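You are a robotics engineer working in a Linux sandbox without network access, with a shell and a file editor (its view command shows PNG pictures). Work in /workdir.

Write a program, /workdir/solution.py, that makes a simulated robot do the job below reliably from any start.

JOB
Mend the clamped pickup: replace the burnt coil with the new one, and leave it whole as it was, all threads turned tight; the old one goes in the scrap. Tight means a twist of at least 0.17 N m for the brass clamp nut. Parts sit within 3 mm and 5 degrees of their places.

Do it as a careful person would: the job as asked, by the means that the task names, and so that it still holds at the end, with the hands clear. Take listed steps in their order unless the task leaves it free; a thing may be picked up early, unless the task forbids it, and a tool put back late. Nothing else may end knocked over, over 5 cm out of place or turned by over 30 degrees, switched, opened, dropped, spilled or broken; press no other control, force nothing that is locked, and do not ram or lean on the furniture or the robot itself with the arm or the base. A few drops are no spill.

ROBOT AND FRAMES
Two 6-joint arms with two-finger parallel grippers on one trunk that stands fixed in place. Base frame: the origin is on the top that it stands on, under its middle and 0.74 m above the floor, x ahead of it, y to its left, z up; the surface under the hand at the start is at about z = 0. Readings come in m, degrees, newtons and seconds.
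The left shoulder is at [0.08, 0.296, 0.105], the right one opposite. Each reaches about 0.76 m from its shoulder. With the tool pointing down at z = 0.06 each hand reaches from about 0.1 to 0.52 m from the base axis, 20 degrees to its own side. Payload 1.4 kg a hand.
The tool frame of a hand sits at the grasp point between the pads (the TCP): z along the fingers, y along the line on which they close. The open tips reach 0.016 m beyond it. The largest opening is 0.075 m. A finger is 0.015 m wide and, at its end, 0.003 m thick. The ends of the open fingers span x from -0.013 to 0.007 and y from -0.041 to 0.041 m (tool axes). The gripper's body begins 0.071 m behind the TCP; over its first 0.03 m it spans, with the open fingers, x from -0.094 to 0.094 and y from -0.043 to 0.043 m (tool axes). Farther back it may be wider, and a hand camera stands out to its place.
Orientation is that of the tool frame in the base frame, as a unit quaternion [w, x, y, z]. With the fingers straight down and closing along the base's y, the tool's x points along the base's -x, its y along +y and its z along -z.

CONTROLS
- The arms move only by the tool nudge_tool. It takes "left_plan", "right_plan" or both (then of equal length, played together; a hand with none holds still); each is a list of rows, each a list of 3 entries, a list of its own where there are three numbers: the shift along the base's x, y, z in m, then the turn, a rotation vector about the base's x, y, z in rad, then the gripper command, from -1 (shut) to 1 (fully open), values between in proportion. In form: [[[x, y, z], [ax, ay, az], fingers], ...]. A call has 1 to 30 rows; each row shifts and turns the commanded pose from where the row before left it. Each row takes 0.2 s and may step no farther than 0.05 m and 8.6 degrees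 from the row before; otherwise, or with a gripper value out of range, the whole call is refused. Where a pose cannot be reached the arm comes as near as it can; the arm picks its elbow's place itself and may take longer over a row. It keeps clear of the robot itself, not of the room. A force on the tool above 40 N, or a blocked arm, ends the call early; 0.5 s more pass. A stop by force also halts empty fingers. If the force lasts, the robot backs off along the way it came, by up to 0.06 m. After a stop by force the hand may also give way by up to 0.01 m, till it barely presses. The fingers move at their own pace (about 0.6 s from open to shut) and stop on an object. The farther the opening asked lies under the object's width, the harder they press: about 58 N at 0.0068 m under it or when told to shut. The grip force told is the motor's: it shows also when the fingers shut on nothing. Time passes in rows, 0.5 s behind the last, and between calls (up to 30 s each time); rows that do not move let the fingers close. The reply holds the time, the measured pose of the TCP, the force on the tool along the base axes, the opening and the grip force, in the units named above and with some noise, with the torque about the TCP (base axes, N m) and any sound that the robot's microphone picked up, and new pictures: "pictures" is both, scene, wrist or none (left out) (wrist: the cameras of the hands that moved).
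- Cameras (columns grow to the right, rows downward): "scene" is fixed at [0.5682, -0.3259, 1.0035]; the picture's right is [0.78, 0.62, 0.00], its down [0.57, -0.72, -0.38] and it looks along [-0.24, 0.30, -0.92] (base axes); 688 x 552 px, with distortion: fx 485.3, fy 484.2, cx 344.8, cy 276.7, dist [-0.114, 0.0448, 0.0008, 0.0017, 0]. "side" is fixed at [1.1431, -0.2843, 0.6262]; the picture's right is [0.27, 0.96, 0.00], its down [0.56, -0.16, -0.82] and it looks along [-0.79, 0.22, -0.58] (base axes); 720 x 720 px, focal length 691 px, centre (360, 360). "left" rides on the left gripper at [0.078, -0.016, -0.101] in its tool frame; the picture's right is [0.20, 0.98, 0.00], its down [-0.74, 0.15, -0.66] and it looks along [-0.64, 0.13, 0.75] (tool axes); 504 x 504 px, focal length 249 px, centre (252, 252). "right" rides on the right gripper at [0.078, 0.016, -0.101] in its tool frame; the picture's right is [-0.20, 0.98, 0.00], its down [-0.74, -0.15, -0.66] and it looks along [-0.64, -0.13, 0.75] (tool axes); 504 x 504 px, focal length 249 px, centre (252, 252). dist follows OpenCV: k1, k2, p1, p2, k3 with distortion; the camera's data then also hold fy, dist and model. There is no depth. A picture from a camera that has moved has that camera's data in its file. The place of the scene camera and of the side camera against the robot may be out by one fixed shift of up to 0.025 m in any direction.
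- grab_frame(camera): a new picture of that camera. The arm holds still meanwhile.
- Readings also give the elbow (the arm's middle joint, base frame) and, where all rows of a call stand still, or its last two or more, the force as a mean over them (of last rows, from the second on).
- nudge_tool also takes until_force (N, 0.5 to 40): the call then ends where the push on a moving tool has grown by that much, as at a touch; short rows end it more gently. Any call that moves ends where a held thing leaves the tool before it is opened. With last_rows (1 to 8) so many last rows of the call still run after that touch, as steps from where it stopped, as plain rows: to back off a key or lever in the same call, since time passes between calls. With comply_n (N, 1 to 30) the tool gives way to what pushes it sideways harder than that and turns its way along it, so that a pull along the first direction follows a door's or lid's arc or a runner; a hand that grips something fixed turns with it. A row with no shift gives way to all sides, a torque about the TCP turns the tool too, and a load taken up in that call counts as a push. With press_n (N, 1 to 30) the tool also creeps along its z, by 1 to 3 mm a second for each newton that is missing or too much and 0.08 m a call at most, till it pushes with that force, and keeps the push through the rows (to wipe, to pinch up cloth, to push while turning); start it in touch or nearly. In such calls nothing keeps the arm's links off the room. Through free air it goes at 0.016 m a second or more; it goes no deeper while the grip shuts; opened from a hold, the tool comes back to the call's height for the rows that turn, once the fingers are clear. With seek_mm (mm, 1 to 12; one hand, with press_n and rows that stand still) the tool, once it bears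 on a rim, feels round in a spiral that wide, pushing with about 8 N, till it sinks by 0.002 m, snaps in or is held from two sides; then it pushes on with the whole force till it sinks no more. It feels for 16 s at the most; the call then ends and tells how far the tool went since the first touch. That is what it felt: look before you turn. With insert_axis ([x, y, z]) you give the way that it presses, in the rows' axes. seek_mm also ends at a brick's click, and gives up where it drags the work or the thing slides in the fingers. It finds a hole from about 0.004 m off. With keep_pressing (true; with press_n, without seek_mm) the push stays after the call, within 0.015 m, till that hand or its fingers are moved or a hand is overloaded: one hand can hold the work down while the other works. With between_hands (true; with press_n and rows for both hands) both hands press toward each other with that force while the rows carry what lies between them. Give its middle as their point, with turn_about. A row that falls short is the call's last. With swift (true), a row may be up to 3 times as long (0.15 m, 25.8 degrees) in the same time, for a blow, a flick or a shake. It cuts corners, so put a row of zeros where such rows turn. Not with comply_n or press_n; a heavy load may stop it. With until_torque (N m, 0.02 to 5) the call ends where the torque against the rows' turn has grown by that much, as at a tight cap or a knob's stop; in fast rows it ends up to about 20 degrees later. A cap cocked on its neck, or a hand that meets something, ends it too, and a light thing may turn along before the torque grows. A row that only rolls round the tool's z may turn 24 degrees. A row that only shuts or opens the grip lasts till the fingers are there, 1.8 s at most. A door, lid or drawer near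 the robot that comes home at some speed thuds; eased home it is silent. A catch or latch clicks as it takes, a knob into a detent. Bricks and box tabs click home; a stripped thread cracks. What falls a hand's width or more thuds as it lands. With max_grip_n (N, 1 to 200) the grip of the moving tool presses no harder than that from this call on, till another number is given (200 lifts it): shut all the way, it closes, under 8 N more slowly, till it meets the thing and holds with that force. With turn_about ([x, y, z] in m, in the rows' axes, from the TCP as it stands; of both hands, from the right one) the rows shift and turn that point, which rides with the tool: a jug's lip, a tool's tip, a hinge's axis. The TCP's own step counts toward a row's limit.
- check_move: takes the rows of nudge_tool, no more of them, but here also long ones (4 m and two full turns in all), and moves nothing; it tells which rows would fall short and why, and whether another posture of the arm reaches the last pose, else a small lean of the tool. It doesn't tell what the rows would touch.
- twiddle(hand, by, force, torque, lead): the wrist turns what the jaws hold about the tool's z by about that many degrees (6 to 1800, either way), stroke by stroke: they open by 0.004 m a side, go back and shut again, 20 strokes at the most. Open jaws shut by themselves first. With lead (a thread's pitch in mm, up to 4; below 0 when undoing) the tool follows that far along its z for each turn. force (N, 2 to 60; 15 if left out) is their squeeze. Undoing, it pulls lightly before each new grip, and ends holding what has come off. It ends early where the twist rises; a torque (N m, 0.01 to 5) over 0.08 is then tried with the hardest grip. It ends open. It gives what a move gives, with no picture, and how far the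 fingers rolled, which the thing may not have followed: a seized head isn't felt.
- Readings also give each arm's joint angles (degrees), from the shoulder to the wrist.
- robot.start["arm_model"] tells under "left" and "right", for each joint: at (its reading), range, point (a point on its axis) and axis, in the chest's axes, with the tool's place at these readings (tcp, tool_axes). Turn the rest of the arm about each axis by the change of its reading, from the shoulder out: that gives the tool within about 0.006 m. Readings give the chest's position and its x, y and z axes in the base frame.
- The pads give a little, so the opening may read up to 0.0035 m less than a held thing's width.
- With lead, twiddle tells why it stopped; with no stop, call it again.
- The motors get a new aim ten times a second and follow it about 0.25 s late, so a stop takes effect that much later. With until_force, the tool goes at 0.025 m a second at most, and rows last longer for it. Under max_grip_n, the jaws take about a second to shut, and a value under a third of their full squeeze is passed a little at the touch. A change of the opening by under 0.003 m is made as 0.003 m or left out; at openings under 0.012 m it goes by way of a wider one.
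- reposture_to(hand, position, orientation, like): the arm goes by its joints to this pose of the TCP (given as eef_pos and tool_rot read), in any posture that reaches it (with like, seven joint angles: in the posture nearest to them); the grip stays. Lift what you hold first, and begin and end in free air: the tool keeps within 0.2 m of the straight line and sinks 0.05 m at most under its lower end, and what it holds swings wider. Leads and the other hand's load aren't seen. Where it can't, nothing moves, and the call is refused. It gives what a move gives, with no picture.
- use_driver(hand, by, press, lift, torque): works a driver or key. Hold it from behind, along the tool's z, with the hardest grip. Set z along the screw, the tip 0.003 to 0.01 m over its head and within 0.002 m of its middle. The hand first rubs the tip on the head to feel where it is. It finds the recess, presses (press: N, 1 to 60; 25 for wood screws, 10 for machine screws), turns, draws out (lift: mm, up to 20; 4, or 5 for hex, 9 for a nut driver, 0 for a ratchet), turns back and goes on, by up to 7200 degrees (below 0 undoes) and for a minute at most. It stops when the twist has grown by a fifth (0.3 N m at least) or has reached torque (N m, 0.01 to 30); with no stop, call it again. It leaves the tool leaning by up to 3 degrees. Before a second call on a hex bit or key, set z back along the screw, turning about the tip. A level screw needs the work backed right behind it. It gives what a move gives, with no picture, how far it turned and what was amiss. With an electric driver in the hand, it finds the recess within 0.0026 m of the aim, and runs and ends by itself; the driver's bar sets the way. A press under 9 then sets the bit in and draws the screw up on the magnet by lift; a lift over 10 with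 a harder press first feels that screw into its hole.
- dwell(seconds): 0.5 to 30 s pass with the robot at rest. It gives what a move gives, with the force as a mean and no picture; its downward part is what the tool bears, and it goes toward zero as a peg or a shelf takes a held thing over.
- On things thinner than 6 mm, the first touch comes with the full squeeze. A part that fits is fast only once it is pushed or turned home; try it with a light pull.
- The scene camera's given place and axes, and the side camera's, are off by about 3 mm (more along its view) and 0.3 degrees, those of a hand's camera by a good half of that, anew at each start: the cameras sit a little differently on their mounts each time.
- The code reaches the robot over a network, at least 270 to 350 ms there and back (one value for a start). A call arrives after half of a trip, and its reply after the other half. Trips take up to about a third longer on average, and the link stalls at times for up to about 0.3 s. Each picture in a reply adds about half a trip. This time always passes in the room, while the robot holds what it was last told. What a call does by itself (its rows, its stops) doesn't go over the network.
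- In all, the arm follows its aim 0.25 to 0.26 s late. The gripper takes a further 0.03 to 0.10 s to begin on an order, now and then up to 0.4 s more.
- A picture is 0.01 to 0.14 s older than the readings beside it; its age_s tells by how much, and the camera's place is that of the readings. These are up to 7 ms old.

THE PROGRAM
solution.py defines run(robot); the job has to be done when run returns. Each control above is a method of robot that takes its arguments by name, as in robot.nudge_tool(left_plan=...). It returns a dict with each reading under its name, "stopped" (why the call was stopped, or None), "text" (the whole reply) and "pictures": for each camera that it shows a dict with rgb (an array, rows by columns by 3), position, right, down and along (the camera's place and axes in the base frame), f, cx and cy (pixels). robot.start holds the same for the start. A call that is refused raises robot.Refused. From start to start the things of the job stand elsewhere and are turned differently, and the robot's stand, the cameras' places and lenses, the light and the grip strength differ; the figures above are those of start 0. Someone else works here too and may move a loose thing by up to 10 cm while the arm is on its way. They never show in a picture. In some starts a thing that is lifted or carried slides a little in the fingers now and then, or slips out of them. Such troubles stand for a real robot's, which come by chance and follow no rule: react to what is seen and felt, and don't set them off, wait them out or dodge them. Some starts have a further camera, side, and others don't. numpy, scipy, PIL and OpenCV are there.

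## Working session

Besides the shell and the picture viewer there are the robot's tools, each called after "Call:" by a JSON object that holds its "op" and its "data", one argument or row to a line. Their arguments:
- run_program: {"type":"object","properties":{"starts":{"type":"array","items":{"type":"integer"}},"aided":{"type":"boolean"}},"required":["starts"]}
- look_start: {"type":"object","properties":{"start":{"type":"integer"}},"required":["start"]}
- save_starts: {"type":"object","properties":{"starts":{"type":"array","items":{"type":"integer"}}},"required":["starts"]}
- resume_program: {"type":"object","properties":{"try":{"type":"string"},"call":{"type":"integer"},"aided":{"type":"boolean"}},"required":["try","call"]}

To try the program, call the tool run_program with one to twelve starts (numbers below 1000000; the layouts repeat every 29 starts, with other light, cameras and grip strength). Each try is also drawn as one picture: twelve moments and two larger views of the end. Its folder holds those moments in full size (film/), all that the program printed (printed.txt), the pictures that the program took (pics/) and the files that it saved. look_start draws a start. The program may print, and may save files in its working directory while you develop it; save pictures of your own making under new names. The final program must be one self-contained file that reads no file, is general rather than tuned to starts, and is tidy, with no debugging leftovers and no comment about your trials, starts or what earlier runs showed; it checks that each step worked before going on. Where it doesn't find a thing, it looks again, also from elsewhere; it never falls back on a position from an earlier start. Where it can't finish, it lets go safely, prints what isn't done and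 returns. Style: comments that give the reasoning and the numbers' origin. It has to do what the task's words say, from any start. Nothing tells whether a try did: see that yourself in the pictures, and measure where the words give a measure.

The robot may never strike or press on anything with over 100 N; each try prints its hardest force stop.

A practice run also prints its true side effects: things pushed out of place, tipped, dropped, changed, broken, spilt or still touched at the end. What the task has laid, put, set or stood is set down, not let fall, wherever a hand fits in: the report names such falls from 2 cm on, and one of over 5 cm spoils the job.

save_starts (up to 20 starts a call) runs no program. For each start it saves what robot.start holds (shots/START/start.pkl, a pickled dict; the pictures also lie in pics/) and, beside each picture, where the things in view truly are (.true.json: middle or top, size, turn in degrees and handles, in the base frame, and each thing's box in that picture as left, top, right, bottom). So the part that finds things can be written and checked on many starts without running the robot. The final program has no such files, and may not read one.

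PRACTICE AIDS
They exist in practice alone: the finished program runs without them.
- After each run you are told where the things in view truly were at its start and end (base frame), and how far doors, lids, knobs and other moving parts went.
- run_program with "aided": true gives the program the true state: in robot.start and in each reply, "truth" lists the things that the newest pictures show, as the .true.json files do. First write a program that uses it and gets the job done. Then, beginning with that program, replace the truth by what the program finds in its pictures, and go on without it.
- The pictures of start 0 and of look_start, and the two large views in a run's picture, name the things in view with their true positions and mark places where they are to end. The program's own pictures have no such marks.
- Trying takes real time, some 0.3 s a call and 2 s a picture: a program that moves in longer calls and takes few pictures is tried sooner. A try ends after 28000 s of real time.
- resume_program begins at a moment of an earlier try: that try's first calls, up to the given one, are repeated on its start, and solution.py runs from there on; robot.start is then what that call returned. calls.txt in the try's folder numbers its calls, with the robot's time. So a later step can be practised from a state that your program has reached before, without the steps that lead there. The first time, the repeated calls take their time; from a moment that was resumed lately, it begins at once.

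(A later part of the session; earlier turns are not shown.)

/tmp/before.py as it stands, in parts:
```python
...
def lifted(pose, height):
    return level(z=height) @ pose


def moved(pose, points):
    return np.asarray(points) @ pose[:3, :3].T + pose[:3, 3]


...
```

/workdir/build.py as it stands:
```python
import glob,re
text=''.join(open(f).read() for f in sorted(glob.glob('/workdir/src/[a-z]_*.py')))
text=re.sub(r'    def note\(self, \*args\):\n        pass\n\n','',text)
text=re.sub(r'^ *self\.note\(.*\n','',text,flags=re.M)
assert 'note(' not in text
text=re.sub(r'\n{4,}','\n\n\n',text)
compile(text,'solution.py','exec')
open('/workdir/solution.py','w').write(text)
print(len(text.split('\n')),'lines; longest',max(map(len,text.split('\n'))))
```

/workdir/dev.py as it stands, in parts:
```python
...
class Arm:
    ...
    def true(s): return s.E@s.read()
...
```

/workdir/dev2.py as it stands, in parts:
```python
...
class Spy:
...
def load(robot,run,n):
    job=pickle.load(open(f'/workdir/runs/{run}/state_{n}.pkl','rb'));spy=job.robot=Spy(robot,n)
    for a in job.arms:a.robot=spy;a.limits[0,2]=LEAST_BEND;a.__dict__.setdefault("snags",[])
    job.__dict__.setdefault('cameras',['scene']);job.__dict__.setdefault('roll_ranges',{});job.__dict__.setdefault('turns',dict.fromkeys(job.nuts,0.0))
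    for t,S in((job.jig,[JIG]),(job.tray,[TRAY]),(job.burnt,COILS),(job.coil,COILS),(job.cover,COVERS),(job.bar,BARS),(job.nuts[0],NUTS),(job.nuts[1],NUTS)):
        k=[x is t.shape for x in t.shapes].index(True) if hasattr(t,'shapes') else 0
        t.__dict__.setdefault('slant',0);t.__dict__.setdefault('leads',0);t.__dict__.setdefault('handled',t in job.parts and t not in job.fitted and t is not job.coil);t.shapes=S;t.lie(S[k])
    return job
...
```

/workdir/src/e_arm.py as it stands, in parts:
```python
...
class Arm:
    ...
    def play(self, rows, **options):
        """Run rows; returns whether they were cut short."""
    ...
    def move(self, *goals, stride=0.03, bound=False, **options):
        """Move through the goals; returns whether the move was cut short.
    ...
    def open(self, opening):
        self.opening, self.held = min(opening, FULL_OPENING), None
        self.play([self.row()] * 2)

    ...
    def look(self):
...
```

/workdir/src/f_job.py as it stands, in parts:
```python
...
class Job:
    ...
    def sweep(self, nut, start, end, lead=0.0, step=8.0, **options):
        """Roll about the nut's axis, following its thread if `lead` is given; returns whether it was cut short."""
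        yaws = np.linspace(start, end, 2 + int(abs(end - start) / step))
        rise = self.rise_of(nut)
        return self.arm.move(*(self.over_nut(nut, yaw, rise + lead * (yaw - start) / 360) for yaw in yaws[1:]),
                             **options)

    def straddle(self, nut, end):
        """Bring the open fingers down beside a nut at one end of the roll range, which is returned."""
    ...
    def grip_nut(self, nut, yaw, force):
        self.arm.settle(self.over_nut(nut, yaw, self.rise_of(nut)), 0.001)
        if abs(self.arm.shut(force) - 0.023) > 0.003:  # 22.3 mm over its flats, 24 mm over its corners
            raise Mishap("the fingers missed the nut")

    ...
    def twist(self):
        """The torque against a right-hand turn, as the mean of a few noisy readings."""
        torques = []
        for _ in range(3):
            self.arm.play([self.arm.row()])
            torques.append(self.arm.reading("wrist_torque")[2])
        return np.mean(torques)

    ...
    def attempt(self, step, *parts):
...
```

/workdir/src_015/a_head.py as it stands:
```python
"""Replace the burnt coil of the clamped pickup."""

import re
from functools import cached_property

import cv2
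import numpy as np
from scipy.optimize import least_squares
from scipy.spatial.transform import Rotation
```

```bash
cd /workdir && ls && wc -l solution.py sol_068.py && cat stub_twist.py | head -80
```

```text
__pycache__
aims.py
awk.json
ba.py
build.py
cal.pkl
coil_seated.png
coilcheck.py
coilcheck2.py
col.py
dev.py
dev2.py
drops.json
ed.py
elbows.py
faces.pkl
fing.py
fing2.py
fing3.py
fing4.py
fit_near.py
geo.py
ik_near.py
iktest.py
kin0.py
lay.py
lay2.py
leaf24.py
lean233.py
lg.sh
lib.py
m1.png
m232.png
m241.png
m262.png
m_leaf.png
m_nut204.png
m_tray203.png
m_tray203b.png
misses.py
mont.py
mtray.png
ortho.py
papertest.py
papertest.txt
papertest2.py
pics
playstat.py
playsum.py
porch.py
rep.py
rep241.png
rep241.py
rep241b.py
resume.json
room45.py
runs
seated.pkl
shots
show.py
sol_019.py
sol_029.py
sol_035.py
sol_042.py
sol_049.py
sol_062.py
sol_065.py
sol_068.py
solution.py
src
src_015
src_018
src_029
start0
stub_262.py
stub_awkward.py
stub_crowd.py
stub_drops.py
stub_full.py
stub_inject.py
stub_lineup.py
stub_near.py
stub_paths.py
stub_phantom.py
stub_play.py
stub_resume.py
stub_scrap.py
stub_text.py
stub_twist.py
t1.py
t10.py
t11.py
t12.py
t13.py
t14.py
t15.py
t16.py
t2.py
t3.py
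t4.py
t5.py
t6.py
t7.py
t8.py
t9.py
tq.sh
tray_fit.py
tray_fit2.py
tray_plan.py
traycases.pkl
traytest.py
traytest2.py
tv.py
unused.py
v
v1.png
   16 solution.py
 1874 sol_068.py
 1890 total
import sys;sys.path.insert(0,'/workdir')
from dev2 import *
def run(robot):
    s=os.getcwd().split('start')[-1].split('_')[0]
    first=pickle.load(open(f'/workdir/shots/{s}/start.pkl','rb'))
    spy=Spy(robot);spy.start=first;job=Job(spy)
    for a in job.arms: a.play([a.row()])
    job.attempt(job.survey);arm=job.arm
    def yaws():
        arm.look();return [t['yaw'] for t in spy.truth if 'nut' in t['name']]
    for nut in job.nuts:
        low,high=job.straddle(nut,1);job.grip_nut(nut,high,FULL_GRIP);out=[(round(job.twist(),2),yaws())]
        for yaw in np.arange(high,high-45,-3):
            job.sweep(nut,yaw,yaw-3,bound=True);t=job.twist();out.append((round(t,2),yaws()))
            if t>0.42: break
        print([(float(a),b) for a,b in out]);arm.open(nut.width+PLAY);arm.move(lifted(arm.pose,0.03))
```

Call:
{"op": "resume_program", "data": {
  "try": "068_start278",
  "call": 815,
  "aided": true
}}

```text
start 278: the program ran to its end; ended at 1815 s after 109 calls; force stops 0; side effects: none; picture: runs/070_start278/film.png
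truly, at the start (base frame, m): potting jig middle [0.266, -0.18, 0.033], turned -23.0 degrees; magnet plate middle [0.266, -0.18, 0.028], turned -23.0 degrees; new coil middle [0.403, -0.053, 0.016], turned 124.0 degrees; cream pickup cover middle [0.266, -0.18, 0.034], turned -23.0 degrees; blue clamp bar middle [0.266, -0.18, 0.048], turned -23.0 degrees; brass clamp nut middle [0.209, -0.155, 0.059], turned -23.0 degrees; brass clamp nut middle [0.323, -0.204, 0.059], turned -23.0 degrees; scrap top [0.78, 0.054, 0.004], turned 0.0 degrees; pickup leaflet middle [0.398, 0.34, 0.133], turned -6.0 degrees; coil board middle [0.528, 0.004, 0.005], turned 1.0 degrees; scrap tray middle [0.78, 0.054, 0.013], turned 0.0 degrees
truly, at the end (base frame, m): potting jig middle [0.266, -0.178, 0.033], turned -26.0 degrees; magnet plate middle [0.266, -0.178, 0.028], turned -26.0 degrees; new coil middle [0.266, -0.179, 0.031], turned -26.0 degrees; cream pickup cover middle [0.266, -0.179, 0.034], turned -26.0 degrees; blue clamp bar middle [0.266, -0.178, 0.048], turned -26.0 degrees; brass clamp nut middle [0.21, -0.151, 0.059], turned 177.0 degrees; brass clamp nut middle [0.321, -0.205, 0.059], turned -135.0 degrees; burnt coil middle [0.753, 0.05, 0.011], turned 68.0 degrees; scrap top [0.778, 0.054, 0.004], turned 0.0 degrees; pickup leaflet middle [0.398, 0.34, 0.133], turned -6.0 degrees; coil board middle [0.528, 0.004, 0.005], turned 1.0 degrees; grey t-shirt middle [-0.156, -0.185, 0.041], its own corners (two of the hem, then the upper outer ends) [[-0.2, -0.321, 0.002], [-0.174, -0.185, 0.001], [-0.079, -0.271, 0.003], [-0.235, -0.255, 0.001]], the middle of its top edge [-0.147, -0.046, 0.009], 13% lying open; blue cloth middle [-0.143, 0.066, 0.019],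 its own corners [[-0.13, 0.016, 0.001], [-0.055, 0.078, 0.001], [-0.076, 0.085, 0.063], [-0.281, 0.106, 0.001]], 24% lying open; scrap tray middle [0.778, 0.054, 0.013], turned 0.0 degrees
[(-0.03, [-173.0, -133.0]), (0.09, [-173.0, -133.0]), (0.05, [-173.0, -133.0]), (-0.12, [-173.0, -133.0]), (-0.04, [-173.0, -133.0]), (0.15, [-173.0, -133.0]), (0.32, [-173.0, -133.0]), (0.52, [-173.0, -133.0])]
[(0.1, [-173.0, -133.0]), (0.36, [-174.0, -133.0]), (0.29, [-176.0, -134.0]), (0.37, [-178.0, -135.0]), (0.39, [179.0, -135.0]), (0.49, [177.0, -135.0])]
```

```bash
cd /workdir && cp sol_068.py solution.py && grep -n "TIGHT\|def twist\|def sweep\|def tighten\|def grip_nut\|def straddle" solution.py && sed -n 1,140p src/a_head.py
```

```text
49:def twist(six):
833:TIGHT = 0.34  # N m as read: twice what is asked, as the wrist's friction adds up to 0.1
1506:    def sweep(self, nut, start, end, lead=0.0, step=8.0, **options):
1513:    def straddle(self, nut, end):
1527:    def grip_nut(self, nut, yaw, force):
1594:                tight = self.arm.reading("wrist_torque")[2] > TIGHT - 0.05 and self.twist() > TIGHT
1601:    def tighten(self):
1611:    def twist(self):
"""Replace the burnt coil of the clamped pickup."""

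import re
from contextlib import suppress
from functools import cached_property

import cv2
import numpy as np
from scipy.optimize import least_squares
from scipy.spatial.transform import Rotation
```

```bash
cd /workdir && cat runs/068_start278/printed.txt | tail -40; ls runs/068_start278 | head; tail -60 runs/068_start278/calls.txt | cut -c1-220
```

```text
The pickup is mended, and the burnt coil is in the scrap.
calls.txt
film
film.png
pics
printed.txt
solution.py
756 1565.3 s nudge_tool
757 1566.6 s nudge_tool
758 1567.7 s nudge_tool
759 1568.8 s nudge_tool
760 1569.9 s nudge_tool
761 1571.4 s nudge_tool
762 1572.6 s nudge_tool
763 1573.0 s grab_frame
764 1574.3 s check_move
765 1574.8 s check_move
766 1579.9 s nudge_tool
767 1580.3 s grab_frame
768 1581.0 s check_move
769 1582.5 s nudge_tool
770 1583.8 s nudge_tool
771 1584.2 s grab_frame
772 1586.0 s nudge_tool
773 1588.3 s nudge_tool
774 1590.2 s nudge_tool
775 1590.5 s grab_frame
776 1591.2 s grab_frame
777 1593.1 s check_move
778 1598.0 s nudge_tool
779 1598.3 s grab_frame
780 1601.7 s nudge_tool
781 1603.0 s nudge_tool
782 1604.7 s nudge_tool
783 1606.6 s nudge_tool
784 1608.5 s nudge_tool
785 1608.9 s grab_frame
786 1614.6 s nudge_tool
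787 1617.5 s nudge_tool
788 1617.9 s check_move
789 1618.3 s check_move
790 1621.2 s nudge_tool
791 1624.8 s nudge_tool
792 1625.2 s grab_frame
793 1626.0 s check_move
794 1627.6 s nudge_tool
795 1628.0 s grab_frame
796 1629.8 s nudge_tool
797 1631.1 s nudge_tool
798 1632.4 s nudge_tool
799 1633.7 s nudge_tool
800 1635.9 s nudge_tool
801 1637.6 s nudge_tool
802 1638.0 s grab_frame
803 1639.7 s check_move
804 1645.2 s nudge_tool
805 1645.6 s grab_frame
806 1647.7 s check_move
807 1649.6 s nudge_tool
808 1650.0 s grab_frame
809 1652.1 s nudge_tool
810 1655.1 s nudge_tool
811 1656.5 s nudge_tool
812 1658.8 s nudge_tool
813 1659.1 s grab_frame
814 1665.8 s nudge_tool
815 1668.7 s nudge_tool
```

```bash
cd /workdir && sed -n 815,850p solution.py; echo ...; sed -n 1495,1680p solution.py
```

```text
                      for read_pose, angles, seen in sightings]
            return np.concatenate(errors + [values[:6] / 2])

        first = sightings[0][0] @ sightings[0][2]
        values = least_squares(misfit, np.r_[self.offsets, first[:2, 3], yaw_of(first)], loss="soft_l1", f_scale=2).x
        self.offsets = values[:6]
        return level(*values[6:8], 0, values[8])


# ---------------------------------------------------------------- the job

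TRAVEL = 0.105  # TCP height at which a held part clears the studs by 2 cm
GRIP = 40  # N for carrying and for running the nuts
TRIES = 10  # for each step
HOVER = 0.05  # the hand looks at a part from so far over its grip
PLAY = 0.022  # how much wider than a part the fingers open
PAD = np.array([-0.002, 0, TIP])  # middle of the pads' ends in the tool frame
CLEAR, SURE, LIKELY = 0.75, 0.6, 0.35  # shares of matching edges; glare can wash out half of them
TIGHT = 0.34  # N m as read: twice what is asked, as the wrist's friction adds up to 0.1
ELBOW_ROOM = 0.14  # the robot lets a gripper's body come about so near to the axis of an arm's base


def turned(pose, yaw):
    return pose @ level(yaw=yaw)


def turned_like(pose, other):
    """The pose or its half turn, whichever points more nearly as the other does."""
    return turned(pose, 180 * (abs(wrapped(yaw_of(pose) - yaw_of(other))) > 90))


def levelled(pose):
    return level(*pose[:3, 3], yaw_of(pose))


def grip_pose(height, yaw=0.0, pitch=0.0, lean=0.0):
...
                if len(runs[nut.slant]) > 8:
                    break
            nut.slant, yaws = max(runs.items(), key=lambda entry: len(entry[1]))
            if len(yaws) < 3:
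                raise Mishap("there is no room to turn a nut")
            self.roll_ranges[nut] = place, yaws[0], yaws[-1]
        return self.roll_ranges[nut][1:]

    def rise_of(self, nut):
        return self.fitted[nut][2, 3] - nut.seat[2, 3]

    def sweep(self, nut, start, end, lead=0.0, step=8.0, **options):
        """Roll about the nut's axis, following its thread if `lead` is given; returns whether it was cut short."""
        yaws = np.linspace(start, end, 2 + int(abs(end - start) / step))
        rise = self.rise_of(nut)
        return self.arm.move(*(self.over_nut(nut, yaw, rise + lead * (yaw - start) / 360) for yaw in yaws[1:]),
                             **options)

    def straddle(self, nut, end):
        """Bring the open fingers down beside a nut at one end of the roll range, which is returned."""
        arm = self.arm
        self.make_way(arm)
        arm.opening = nut.width + PLAY
        for _ in range(4):
            before, yaws = self.jig.pose, self.roll_range(nut)
            arm.travel(self.over_nut(nut, yaws[end], 0.025), 0.09)
            self.see_fitted(arm.look(), nut)
            if abs(moved(self.jig.pose, nut.seat[:3, 3]) - moved(before, nut.seat[:3, 3])).max() < 0.008:
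                arm.settle(self.over_nut(nut, yaws[end], self.rise_of(nut)), 0.002)
                return yaws
        raise Mishap("the jig does not hold still in the pictures")

    def grip_nut(self, nut, yaw, force):
        self.arm.settle(self.over_nut(nut, yaw, self.rise_of(nut)), 0.001)
        if abs(self.arm.shut(force) - 0.023) > 0.003:  # 22.3 mm over its flats, 24 mm over its corners
            raise Mishap("the fingers missed the nut")

    def unscrew(self, nut):
        """Turn a nut left till it is free, and hold it.

        The turns are counted, with one to spare. Pictures give its rise only to within about
        2 mm, but they tell if the fingers have been slipping.
        """
        turns, free = self.turns, THREAD_LENGTH / PITCH
        turns[nut] = min(turns[nut], free - 0.5)
        low, high = self.straddle(nut, 0)
        for _ in range(100):
            self.see_fitted(self.arm.look(), nut)
            turns[nut] = min(turns[nut], self.rise_of(nut) / PITCH + 4)
            self.grip_nut(nut, low, GRIP if turns[nut] > 1 else FULL_GRIP)
            if turns[nut] >= free + 1:
                self.arm.held, self.arm.grasp = nut, inv(nut_grip(nut))
                return
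            if self.sweep(nut, low, high, PITCH * (turns[nut] < free - 0.5), bound=True):
                raise Mishap("the nut does not turn")
            turns[nut] += (high - low) / 360
            self.arm.open(nut.width + PLAY)
            if self.sweep(nut, high, low):
                raise Mishap("the hand was stopped over the nut")
        raise Mishap("the nut does not come off")

    def run_down(self, nut):
        """Turn a nut right till it is about a turn short of the bar; pressed at one end alone, the bar would tip."""
        turns, jams = self.turns, 0
        low, high = self.straddle(nut, 1)
        for _ in range(100):
            self.see_fitted(self.arm.look(), nut)
            # The thread may catch late, and then the picture knows better than the count.
            turns[nut] = max(turns[nut], self.rise_of(nut) / PITCH - 1)
            if turns[nut] < 1.1:
                return
            end = max(low, high - 360 * (turns[nut] - 1))
            self.grip_nut(nut, high, GRIP)
            if self.sweep(nut, high, end, PITCH, bound=True, until_torque=0.2):
                end, jams = self.heading(low), jams + 1
                if turns[nut] < 2.5:
                    turns[nut] = 1
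            turns[nut] -= (high - end) / 360
            self.arm.open(nut.width + PLAY)
            if self.sweep(nut, end, high):
                raise Mishap("the hand was stopped over the nut")
            if jams > 4:
                break
        self.take_off(nut)  # a nut that binds is started afresh, not forced
        raise Mishap("the nut does not run down its thread")

    def heading(self, low):
        return low + (yaw_of(self.arm.pose @ DOWN) - low + 45) % 360 - 45

    def draw_up(self, nut):
        """Give a nut up to a third of a turn; returns whether it got tight."""
        low, high = self.straddle(nut, 1)
        low = max(low, high - 112)
        self.grip_nut(nut, high, FULL_GRIP)
        tight = False
        # The robot's stop on torque lets go of the twist, so the rest is wound up step by step and read.
        if self.sweep(nut, high, low, PITCH, 4, bound=True, until_torque=0.15):
            for yaw in np.arange(self.heading(low), low, -3):
                self.sweep(nut, yaw, yaw - 3, bound=True)
                tight = self.arm.reading("wrist_torque")[2] > TIGHT - 0.05 and self.twist() > TIGHT
                if tight:
                    break
        self.arm.open(nut.width + PLAY)
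        self.arm.move(lifted(self.arm.pose, 0.025))
        return tight

    def tighten(self):
        """Draw the nuts up in turn, till one after the other has been found tight."""
        found_tight = 0
        for visit in range(50):
            found_tight = found_tight + 1 if self.draw_up(self.nuts[visit % 2]) else 0
            if found_tight == 3:
                break
        if found_tight < 3 or max(map(self.rise_of, self.nuts)) > 4 * PITCH:
            raise Mishap("the nuts are not tight on the bar")

    def twist(self):
        """The torque against a right-hand turn, as the mean of a few noisy readings."""
        torques = []
        for _ in range(3):
            self.arm.play([self.arm.row()])
            torques.append(self.arm.reading("wrist_torque")[2])
        return np.mean(torques)

    def take_off(self, part):
        if part not in self.fitted:  # it was dropped, and has only to be out of the way
            if part.pose is None:
                self.find(part)
            if not self.jig.lies_under(part.pose, 0.02):
                return
            self.fetch(self.arm, part)
        elif part.round:
            self.unscrew(part)
            self.lift(self.arm)
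        else:
            self.take(self.arm, part)
        self.park(self.arm, self.arm)

    def line_up(self, part, seat, height, within):
        """Hold the part `height` over its seat, judged by pictures that show both it and the jig."""
        arm = self.arm
        for _ in range(6):
            arm.settle(self.jig.pose @ lifted(seat, height) @ inv(arm.grasp), within / 2)
            error = self.misplacement(part, seat)
            if np.hypot(*error[:2]) + abs(error[5]) * (part.length - part.width) / 2 < within:
                break

    def misplacement(self, part, seat):
        view = self.arm.look()
        self.see_held(self.arm, view)
        self.see_jig(view)
        return untwist(inv(self.jig.pose @ seat) @ part.pose)

    def bring_over(self, part):
        """Carry the held part over its place on the jig, and return that place."""
        arm = self.arm
        yaws = range(0, 360, 15) if part.round else (0, 180)
        seats = [turned(lifted(part.seat, THREAD_LENGTH * part.round), yaw) for yaw in yaws]
        for _ in range(4):
            goals = [self.jig.pose @ lifted(seat, STUD_TOP + 0.012 - seat[2, 3]) @ inv(arm.grasp) for seat in seats]
            if part.round:  # with the jig lying across the picture, all of it shows
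                low, high = self.roll_range(part)
                costs = [abs((inv(self.jig.pose) @ goal)[0, 0]) + 2 * ((yaw_of(goal @ DOWN) - low) % 360 > high - low)
                         for goal in goals]
            else:
                costs = np.multiply(yaws, part is not self.coil)
            index = self.choose(arm, goals, costs)
            if index is None:
                raise Mishap(f"the {part.name} cannot be held over the jig")
            arm.travel(goals[index], TRAVEL)
            if norm(self.misplacement(part, seats[index])[:2]) < 0.01:
                return seats[index]
        raise Mishap("the jig does not hold still in the pictures")

    def slip_on(self, part, seat):
        """Lower the held part onto its seat. After a miss, aim a little to each side in turn."""
        arm = self.arm
        entry = part.entry - THREAD_LENGTH * part.round
        aims = 0.0008 * np.array([(0, 0)] * 3 + [(1, 0), (-1, 0), (0, 1), (0, -1), (2, 0), (-2, 0), (0, 2), (0, -2)])
        error = np.zeros(2)
        for misses, aim in enumerate(aims):
            self.line_up(part, seat @ level(*error + aim), entry + 0.0045, 0.001 if part is self.cover else 0.0006)
            height = (inv(self.jig.pose @ seat) @ part.pose)[2, 3]
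            self.touch_down(arm, lifted(arm.pose, -height), entry, 6 + 0.4 * misses)
            height = self.misplacement(part, seat)[2]
            if height < 0.003:
```

```bash
cd /workdir && ls shots | tr '\n' ' '; echo; for s in 270 271 273 274 275 276 277 278 279; do echo -n "$s: "; tail -1 runs/068_start$s/calls.txt; done; cat dev2.py | head -60
```

```text
0 1 10 11 12 13 14 15 16 17 18 19 2 20 21 22 23 24 241 25 26 27 278 28 29 3 30 31 32 33 34 35 36 37 38 39 4 5 6 7 8 9 
270: 1016 1948.3 s nudge_tool
271: 830 1668.6 s nudge_tool
273: 999 1952.1 s nudge_tool
274: 869 1796.3 s nudge_tool
275: 835 1666.4 s nudge_tool
276: 903 1846.5 s nudge_tool
277: 1322 2197.0 s nudge_tool
278: 815 1668.7 s nudge_tool
279: 761 1579.3 s nudge_tool
"""Development wrapper: logs, overlay pictures and state for resuming."""
import sys,glob,types,pickle,time,os
sys.path.insert(0,'/workdir')
core=types.ModuleType('core');sys.modules['core']=core
for f in sorted(glob.glob('/workdir/src/[a-z]_*.py')): exec(compile(open(f).read(),f,'exec'),core.__dict__)
from core import *
del run
np.set_printoptions(precision=1,suppress=True,linewidth=200)
def vec(M): return np.r_[M[:3,3]*1000,np.degrees(rotation_vector(M))]
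LOG=None
def log(*a):
    global LOG
    if LOG is None: LOG=open('log.txt','w',buffering=1)
    print(*a,file=LOG)
class Spy:
    def __init__(s,robot,n=0): s.r=robot;s.start=robot.start;s.n=n;s.truth=[];s.k=0;s.cmd={h:np.array(robot.start[h+'_eef_pos']) for h in('left','right')} if robot.start else {}
    def __getattr__(s,name):
        if name=='Refused': return s.r.Refused
        def f(**k):
            r=getattr(s.r,name)(**k);s.n+=1;s.truth=r.get('truth',s.truth);fr=sys._getframe(1);who=[]
            while fr and len(who)<4:
                if fr.f_code.co_name not in('play','move'): who.append(fr.f_code.co_name)
                fr=fr.f_back
            h=k.get('hand') or ('left' if 'left_plan' in k else 'right')
            if h+'_eef_pos' in r:
                if name=='nudge_tool': s.cmd[h]=s.cmd[h]+np.sum([x[0] for x in k[h+'_plan']],axis=0)
                if r['stopped'] or 'out of reach' in r['text']: s.cmd[h]=np.array(r[h+'_eef_pos'])
                extra=[x for x in r['text'].split('\n') if not x.startswith(('left_','right_','time_s','chest','left joints','right joints'))]
                log(f"[{s.n}] {'<'.join(who[:3])} t={r['time_s']} {h[0]} p={np.array(r[h+'_eef_pos'])*1000} F={r[h+'_contact_force']} M={r[h+'_wrist_torque']} w={r[h+'_gripper_width']} j7={r[h+'_joint angles'][6]} el={r[h+'_joint angles'][3]} E={np.array(r[h+'_elbow'])*1000} lead={(s.cmd[h]-r[h+'_eef_pos'])*1000}",*extra)
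            elif name=='check_move' and 'short' in r['text']: log(f'[{s.n}] check',r['text'][:300])
            return r
        return f
def overlay(view,shape,M,z=2):
    im=cv2.resize(view.image.astype(np.uint8)[...,::-1],None,fx=z,fy=z,interpolation=cv2.INTER_CUBIC)
    P,_=outline_of(shape,M,view.pose[:3,3]);P=moved(M,P);ok=view.clear[view.cells(P)]>0
    for a in (view.pixels(P[ok])+.5)*z-.5: cv2.circle(im,tuple(np.round(a*16).astype(int).tolist()),14,(0,0,255),-1,cv2.LINE_AA,4)
    return im[:760]
def note(job,kind,*a):
    spy=job.robot;os.makedirs('dbg',exist_ok=True)
    if kind=='error': log('      error',np.r_[a[0][:3]*1000,np.degrees(a[0][3:])])
    elif kind=='map':
        (m,b),away,used=a;im=np.zeros(m.shape+(3,),np.uint8);im[m]=(0,160,0);im[b]=(80,40,160);im[~away]//=2;im[used]=255
        cv2.imwrite(f'dbg/{spy.n:04d}_map.png',cv2.resize(im[::-1,::-1],None,fx=3,fy=3,interpolation=cv2.INTER_NEAREST))
    elif kind=='say': log('     ',*a)
    else:
        thing,view,pose,match=a
        log(f'   [{spy.n}] {kind} {thing.name}{"" if thing.upright else " SIDE" if thing.sideways else " OVER"} {match:.2f} at {pose[:3,3]*1000} yaw {yaw_of(pose):.1f} tilt {tilt_of(pose):.1f}'+(f' rel {vec(inv(job.jig.pose)@pose)}' if kind=='fitted' else ''))
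        cv2.imwrite(f'dbg/{spy.n:04d}_{kind}_{thing.name.replace(" ","")}.jpg',overlay(view,job.jig_shape() if thing is job.jig else thing.shape,pose),[1,88])
Job.note=note
View.__getstate__=lambda s:{k:(v.astype(np.uint8) if k=='image' else v) for k,v in s.__dict__.items() if k not in('edge_maps','colours','earlier')}
def _set(s,d): s.__dict__.update(d);s.earlier=None;s.image=s.image.astype(np.float32)
View.__setstate__=_set
def save(job,tag=''):
    spy=job.robot;job.robot=None
    for a in job.arms:a.robot=None
    pickle.dump(job,open(f'state_{spy.n}.pkl','wb'));log(f'=== state {spy.n} {tag}');job.robot=spy
    for a in job.arms:a.robot=spy
def load(robot,run,n):
    job=pickle.load(open(f'/workdir/runs/{run}/state_{n}.pkl','rb'));spy=job.robot=Spy(robot,n)
    for a in job.arms:a.robot=spy;a.limits[0,2]=LEAST_BEND;a.__dict__.setdefault("snags",[])
```

Call:
{"op": "save_starts", "data": {
  "starts": [270,273,275,277,279]
}}

```text
shots/270: start.pkl, pics/000_scene.true.json, pics/000_right.true.json, pics/000_left.true.json, pics/000_side.true.json
shots/273: start.pkl, pics/000_scene.true.json, pics/000_right.true.json, pics/000_left.true.json, pics/000_side.true.json
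shots/275: start.pkl, pics/000_scene.true.json, pics/000_right.true.json, pics/000_left.true.json, pics/000_side.true.json
shots/277: start.pkl, pics/000_scene.true.json, pics/000_right.true.json, pics/000_left.true.json, pics/000_side.true.json
shots/279: start.pkl, pics/000_scene.true.json, pics/000_right.true.json, pics/000_left.true.json, pics/000_side.true.json
```

```bash
cd /workdir && cat > stub_twist2.py <<'EOF'
import sys;sys.path.insert(0,'/workdir')
from dev2 import *
def run(robot):
    s=os.getcwd().split('start')[-1].split('_')[0]
    first=pickle.load(open(f'/workdir/shots/{s}/start.pkl','rb'))
    spy=Spy(robot);spy.start=first;job=Job(spy)
    for a in job.arms: a.play([a.row()])
    job.attempt(job.survey);arm=job.arm
    def yaws(nut):
        arm.look()
        c=moved(job.jig.pose,nut.seat[:3,3])
        ns=[t for t in spy.truth if 'nut' in t['name']];j=[t for t in spy.truth if 'jig' in t['name']]
        key=[k for k in ns[0] if k in('middle','position','top')][0]
        n=min(ns,key=lambda t:norm(np.array(t[key][:2])-c[:2]))
        return int(n['yaw']),int(j[0]['yaw']) if j else None
    for nut in job.nuts:
        low,high=job.straddle(nut,1)
        base=[]
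        for yaw in np.arange(high,high-15,-3):
            job.sweep(nut,yaw,yaw-3);base.append(round(float(job.twist()),2))
        high-=15
        job.grip_nut(nut,high,FULL_GRIP);out=[(round(job.twist(),2),yaws(nut))]
        for yaw in np.arange(high,high-45,-1.5):
            job.sweep(nut,yaw,yaw-1.5,bound=True);t=job.twist();out.append((round(t,2),yaws(nut)))
            if t>0.46: break
        print('free',base);print(' '.join(f'{a:.2f}:{b[0]}/{b[1]}' for a,b in out));arm.open(nut.width+PLAY);arm.move(lifted(arm.pose,0.03))
EOF
cp stub_twist2.py solution.py; python3 -c "
import json;d=json.load(open('shots/270/pics/000_scene.true.json'));print(str(d)[:700])"
```

```text
{'time_s': 0.0, 'things': [{'name': 'potting jig', 'centre': [0.192, 0.206, 0.033], 'size': [0.16, 0.07, 0.066], 'yaw': -78.0, 'tilt': 0, 'foot_top_z': [0.0, 0.066], 'box': [168, 298, 263, 375]}, {'name': 'magnet plate', 'centre': [0.192, 0.206, 0.028], 'size': [0.09, 0.04, 0.02], 'yaw': -78.0, 'tilt': 0, 'foot_top_z': [0.018, 0.037], 'box': [195, 324, 241, 356]}, {'name': 'new coil', 'centre': [0.167, -0.127, 0.016], 'size': [0.079, 0.03, 0.013], 'yaw': 126.0, 'tilt': 0, 'foot_top_z': [0.009, 0.022], 'box': [376, 272, 409, 310]}, {'name': 'cream pickup cover', 'centre': [0.192, 0.206, 0.034], 'size': [0.088, 0.038, 0.018], 'yaw': -78.0, 'tilt': 0, 'foot_top_z': [0.025, 0.043], 'box': [186, 
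```

Call:
{"op": "resume_program", "data": {
  "try": "068_start278",
  "call": 815,
  "aided": true
}}

```text
start 278: the program crashed; ended at 1755 s after 55 calls; force stops 0; side effects: pk nut1 is still touched; picture: runs/072_start278/film.png
truly, at the start (base frame, m): potting jig middle [0.266, -0.18, 0.033], turned -23.0 degrees; magnet plate middle [0.266, -0.18, 0.028], turned -23.0 degrees; new coil middle [0.403, -0.053, 0.016], turned 124.0 degrees; cream pickup cover middle [0.266, -0.18, 0.034], turned -23.0 degrees; blue clamp bar middle [0.266, -0.18, 0.048], turned -23.0 degrees; brass clamp nut middle [0.209, -0.155, 0.059], turned -23.0 degrees; brass clamp nut middle [0.323, -0.204, 0.059], turned -23.0 degrees; scrap top [0.78, 0.054, 0.004], turned 0.0 degrees; pickup leaflet middle [0.398, 0.34, 0.133], turned -6.0 degrees; coil board middle [0.528, 0.004, 0.005], turned 1.0 degrees; scrap tray middle [0.78, 0.054, 0.013], turned 0.0 degrees
truly, at the end (base frame, m): potting jig middle [0.266, -0.18, 0.033], turned -24.0 degrees; magnet plate middle [0.266, -0.18, 0.028], turned -24.0 degrees; cream pickup cover middle [0.266, -0.181, 0.034], turned -24.0 degrees; blue clamp bar middle [0.266, -0.18, 0.048], turned -24.0 degrees; brass clamp nut middle [0.209, -0.156, 0.059], turned -173.0 degrees; brass clamp nut middle [0.322, -0.205, 0.059], turned -133.0 degrees; burnt coil middle [0.753, 0.05, 0.011], turned 68.0 degrees; scrap top [0.778, 0.054, 0.004], turned 0.0 degrees; pickup leaflet middle [0.398, 0.34, 0.133], turned -6.0 degrees; coil board middle [0.528, 0.004, 0.005], turned 1.0 degrees; scrap tray middle [0.778, 0.054, 0.013], turned 0.0 degrees
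Traceback (most recent call last):
  File "solution.py", line 22, in run
    job.grip_nut(nut,high,FULL_GRIP);out=[(round(job.twist(),2),yaws(nut))]
                                                                ~~~~^^^^^
  File "solution.py", line 13, in yaws
    key=[k for k in ns[0] if k in('middle','position','top')][0]
        ~~~~~~~~~~~~~~~~~~~~~~~~~~~~~~~~~~~~~~~~~~~~~~~~~~~~~^^^
IndexError: list index out of range
```

```bash
cd /workdir && sed -i "s/key=\[k for k in ns\[0\].*/key='centre'/" stub_twist2.py && cp stub_twist2.py solution.py
```

```text
(no output)
```

Call:
{"op": "resume_program", "data": {
  "try": "068_start278",
  "call": 815,
  "aided": true
}}

```text
start 278: the program ran to its end; ended at 1939 s after 229 calls; force stops 0; side effects: none; picture: runs/073_start278/film.png
truly, at the start (base frame, m): potting jig middle [0.266, -0.18, 0.033], turned -23.0 degrees; magnet plate middle [0.266, -0.18, 0.028], turned -23.0 degrees; new coil middle [0.403, -0.053, 0.016], turned 124.0 degrees; cream pickup cover middle [0.266, -0.18, 0.034], turned -23.0 degrees; blue clamp bar middle [0.266, -0.18, 0.048], turned -23.0 degrees; brass clamp nut middle [0.209, -0.155, 0.059], turned -23.0 degrees; brass clamp nut middle [0.323, -0.204, 0.059], turned -23.0 degrees; scrap top [0.78, 0.054, 0.004], turned 0.0 degrees; pickup leaflet middle [0.398, 0.34, 0.133], turned -6.0 degrees; coil board middle [0.528, 0.004, 0.005], turned 1.0 degrees; scrap tray middle [0.78, 0.054, 0.013], turned 0.0 degrees
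truly, at the end (base frame, m): potting jig middle [0.266, -0.18, 0.033], turned -24.0 degrees; magnet plate middle [0.266, -0.18, 0.028], turned -24.0 degrees; cream pickup cover middle [0.266, -0.181, 0.034], turned -24.0 degrees; blue clamp bar middle [0.266, -0.18, 0.048], turned -24.0 degrees; brass clamp nut middle [0.209, -0.155, 0.059], turned 177.0 degrees; brass clamp nut middle [0.322, -0.205, 0.059], turned -134.0 degrees; burnt coil middle [0.753, 0.05, 0.011], turned 68.0 degrees; scrap top [0.778, 0.054, 0.004], turned 0.0 degrees; pickup leaflet middle [0.398, 0.34, 0.133], turned -6.0 degrees; coil board middle [0.528, 0.004, 0.005], turned 1.0 degrees; grey t-shirt middle [-0.156, -0.185, 0.041], its own corners (two of the hem, then the upper outer ends) [[-0.2, -0.321, 0.002], [-0.174, -0.185, 0.001], [-0.079, -0.271, 0.003], [-0.235, -0.255, 0.001]], the middle of its top edge [-0.147, -0.046, 0.009], 13% lying open; blue cloth middle [-0.143, 0.066, 0.019], its own corners [[-0.13, 0.016, 0.001], [-0.055, 0.078, 0.001], [-0.076, 0.085, 0.063], [-0.281, 0.106, 0.001]], 24% lying open; scrap tray middle [0.778, 0.054, 0.013], turned 0.0 degrees
free [0.02, 0.01, 0.0, 0.01, 0.04]
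0.05:-133/-24 0.18:-133/-24 0.28:-133/-24 0.41:-133/-24 0.51:-134/-24
free [0.05, 0.01, 0.02, 0.02, 0.0]
0.01:-173/-24 0.17:-173/-24 0.22:-173/-24 0.17:-173/-24 0.19:-174/-24 0.17:-174/-24 0.12:-174/-24 0.08:-174/-24 0.06:-174/-24 0.03:-174/-24 -0.03:-173/-24 -0.09:-173/-24 0.03:-173/-24 0.03:-173/-24 0.13:-173/-24 0.22:-173/-24 0.32:-174/-24 0.33:-175/-24 0.38:-176/-24 0.38:-177/-24 0.41:-178/-24 0.45:-180/-24 0.45:179/-24 0.45:178/-24 0.50:177/-24
```

Call:
{"op": "resume_program", "data": {
  "try": "068_start279",
  "call": 761,
  "aided": true
}}

```text
start 279: the program ran to its end; ended at 1886 s after 284 calls; force stops 0; side effects: none; picture: runs/074_start279/film.png
truly, at the start (base frame, m): potting jig middle [0.252, 0.267, 0.033], turned -117.0 degrees; magnet plate middle [0.252, 0.267, 0.028], turned -117.0 degrees; new coil middle [0.232, 0.02, 0.013], turned -146.0 degrees; cream pickup cover middle [0.252, 0.267, 0.034], turned -117.0 degrees; blue clamp bar middle [0.252, 0.267, 0.048], turned -117.0 degrees; brass clamp nut middle [0.28, 0.323, 0.059], turned -117.0 degrees; brass clamp nut middle [0.225, 0.212, 0.059], turned -117.0 degrees; scrap top [0.433, -0.372, 0.004], turned -76.0 degrees; scrap tray middle [0.433, -0.372, 0.013], turned -76.0 degrees; coil board middle [0.298, -0.125, 0.005], turned -92.0 degrees; blue cloth middle [0.366, 0.543, 0.019], its own corners [[0.316, 0.53, 0.001], [0.378, 0.455, 0.001], [0.385, 0.476, 0.063], [0.406, 0.681, 0.001]], 24% lying open; pickup leaflet middle [0.626, 0.034, 0.133], turned -91.0 degrees; grey t-shirt middle [0.115, 0.556, 0.041], its own corners (two of the hem, then the upper outer ends) [[-0.021, 0.6, 0.002], [0.115, 0.574, 0.001], [0.029, 0.479, 0.003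], [0.045, 0.635, 0.001]], the middle of its top edge [0.254, 0.547, 0.009], 13% lying open
truly, at the end (base frame, m): potting jig middle [0.253, 0.268, 0.033], turned -118.0 degrees; magnet plate middle [0.253, 0.267, 0.028], turned -118.0 degrees; new coil middle [0.252, 0.268, 0.031], turned 62.0 degrees; cream pickup cover middle [0.253, 0.267, 0.034], turned -119.0 degrees; blue clamp bar middle [0.253, 0.267, 0.047], turned -118.0 degrees; brass clamp nut middle [0.282, 0.323, 0.058], turned -130.0 degrees; brass clamp nut middle [0.224, 0.213, 0.058], turned -67.0 degrees; burnt coil middle [0.432, -0.372, 0.011], turned 111.0 degrees; scrap top [0.433, -0.372, 0.004], turned -76.0 degrees; scrap tray middle [0.433, -0.372, 0.013], turned -76.0 degrees; coil board middle [0.298, -0.125, 0.005], turned -92.0 degrees; blue cloth middle [0.366, 0.543, 0.019], its own corners [[0.316, 0.53, 0.001], [0.378, 0.455, 0.001], [0.385, 0.476, 0.063], [0.406, 0.681, 0.001]], 24% lying open; grey t-shirt middle [0.115, 0.556, 0.041], its own corners (two of the hem, then the upper outer ends) [[-0.021, 0.6, 0.002], [0.115, 0.574, 0.001], [0.029, 0.479, 0.003], [0.045, 0.635, 0.001]], the middle of its top edge [0.254, 0.547, 0.009], 13% lying open; pickup leaflet middle [0.626, 0.034, 0.133], turned -91.0 degrees
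free [0.02, 0.03, -0.01, 0.0, 0.04]
0.03:-64/-117 0.19:-64/-117 0.23:-64/-117 0.21:-64/-117 0.20:-65/-117 0.13:-65/-117 0.10:-65/-117 0.06:-65/-117 0.04:-64/-117 -0.02:-64/-117 -0.07:-64/-117 -0.01:-64/-117 0.07:-64/-117 0.18:-64/-117 0.26:-64/-117 0.34:-65/-117 0.41:-65/-117 0.54:-66/-117
free [0.0, 0.01, 0.01, 0.03, 0.02]
0.06:-117/-117 0.11:-117/-117 0.14:-117/-117 0.09:-117/-117 0.02:-117/-117 0.03:-117/-117 -0.02:-117/-117 -0.07:-116/-117 -0.02:-116/-117 0.07:-116/-117 0.17:-116/-117 0.12:-117/-117 0.26:-117/-117 0.30:-118/-117 0.33:-120/-117 0.32:-121/-117 0.37:-122/-117 0.38:-123/-117 0.38:-125/-118 0.37:-126/-118 0.37:-127/-118 0.46:-129/-118 0.47:-130/-118
```

Call:
{"op": "resume_program", "data": {
  "try": "068_start275",
  "call": 835,
  "aided": true
}}

```text
start 275: the program ran to its end; ended at 1913 s after 216 calls; force stops 0; side effects: none; picture: runs/075_start275/film.png
truly, at the start (base frame, m): potting jig middle [0.286, 0.309, 0.033], turned -85.0 degrees; magnet plate middle [0.286, 0.309, 0.028], turned -85.0 degrees; new coil middle [0.252, 0.058, 0.016], turned 12.0 degrees; cream pickup cover middle [0.286, 0.309, 0.034], turned -85.0 degrees; blue clamp bar middle [0.286, 0.309, 0.048], turned -85.0 degrees; brass clamp nut middle [0.281, 0.37, 0.059], turned -85.0 degrees; brass clamp nut middle [0.291, 0.247, 0.059], turned -85.0 degrees; scrap top [0.302, -0.204, 0.004], turned -92.0 degrees; scrap tray middle [0.302, -0.204, 0.013], turned -92.0 degrees; pickup leaflet middle [0.568, 0.199, 0.133], turned -78.0 degrees; coil board middle [0.247, 0.042, 0.005], turned -105.0 degrees; blue cloth middle [0.316, 0.693, 0.019], its own corners [[0.266, 0.68, 0.001], [0.328, 0.605, 0.001], [0.335, 0.626, 0.063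], [0.356, 0.831, 0.001]], 24% lying open
truly, at the end (base frame, m): potting jig middle [0.286, 0.309, 0.033], turned -86.0 degrees; magnet plate middle [0.286, 0.309, 0.028], turned -86.0 degrees; new coil middle [0.286, 0.308, 0.031], turned -86.0 degrees; cream pickup cover middle [0.287, 0.309, 0.034], turned -86.0 degrees; blue clamp bar middle [0.287, 0.308, 0.047], turned -86.0 degrees; brass clamp nut middle [0.282, 0.371, 0.058], turned -101.0 degrees; brass clamp nut middle [0.291, 0.247, 0.058], turned -46.0 degrees; burnt coil middle [0.307, -0.203, 0.011], turned -95.0 degrees; scrap top [0.304, -0.205, 0.004], turned -92.0 degrees; scrap tray middle [0.304, -0.205, 0.013], turned -92.0 degrees; pickup leaflet middle [0.568, 0.199, 0.133], turned -78.0 degrees; blue cloth middle [0.316, 0.693, 0.019], its own corners [[0.266, 0.68, 0.001], [0.328, 0.605, 0.001], [0.335, 0.626, 0.063], [0.356, 0.831, 0.001]], 24% lying open; coil board middle [0.247, 0.042, 0.005], turned -105.0 degrees; grey t-shirt middle [0.065, 0.706, 0.041], its own corners (two of the hem, then the upper outer ends) [[-0.071, 0.75, 0.002], [0.065, 0.724, 0.001], [-0.021, 0.629, 0.003], [-0.005, 0.785, 0.001]], the middle of its top edge [0.204, 0.697, 0.009], 13% lying open
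free [0.01, 0.02, 0.03, 0.02, 0.01]
-0.04:-43/-85 0.08:-43/-85 0.07:-43/-85 0.07:-43/-85 0.02:-43/-85 0.01:-43/-85 -0.05:-43/-85 0.01:-42/-85 0.08:-42/-85 0.18:-43/-85 0.23:-43/-85 0.33:-43/-85 0.38:-44/-85 0.45:-45/-85 0.47:-46/-85
free [0.02, 0.04, 0.01, 0.03, 0.01]
0.12:-87/-85 0.23:-87/-85 0.36:-89/-85 0.33:-90/-85 0.39:-92/-85 0.38:-93/-85 0.42:-95/-85 0.43:-96/-85 0.42:-97/-85 0.43:-98/-85 0.40:-99/-86 0.48:-101/-86
```

```bash
cd /workdir && python3 build.py; cmp solution.py sol_068.py && echo same
```

```text
1875 lines; longest 120
same
```

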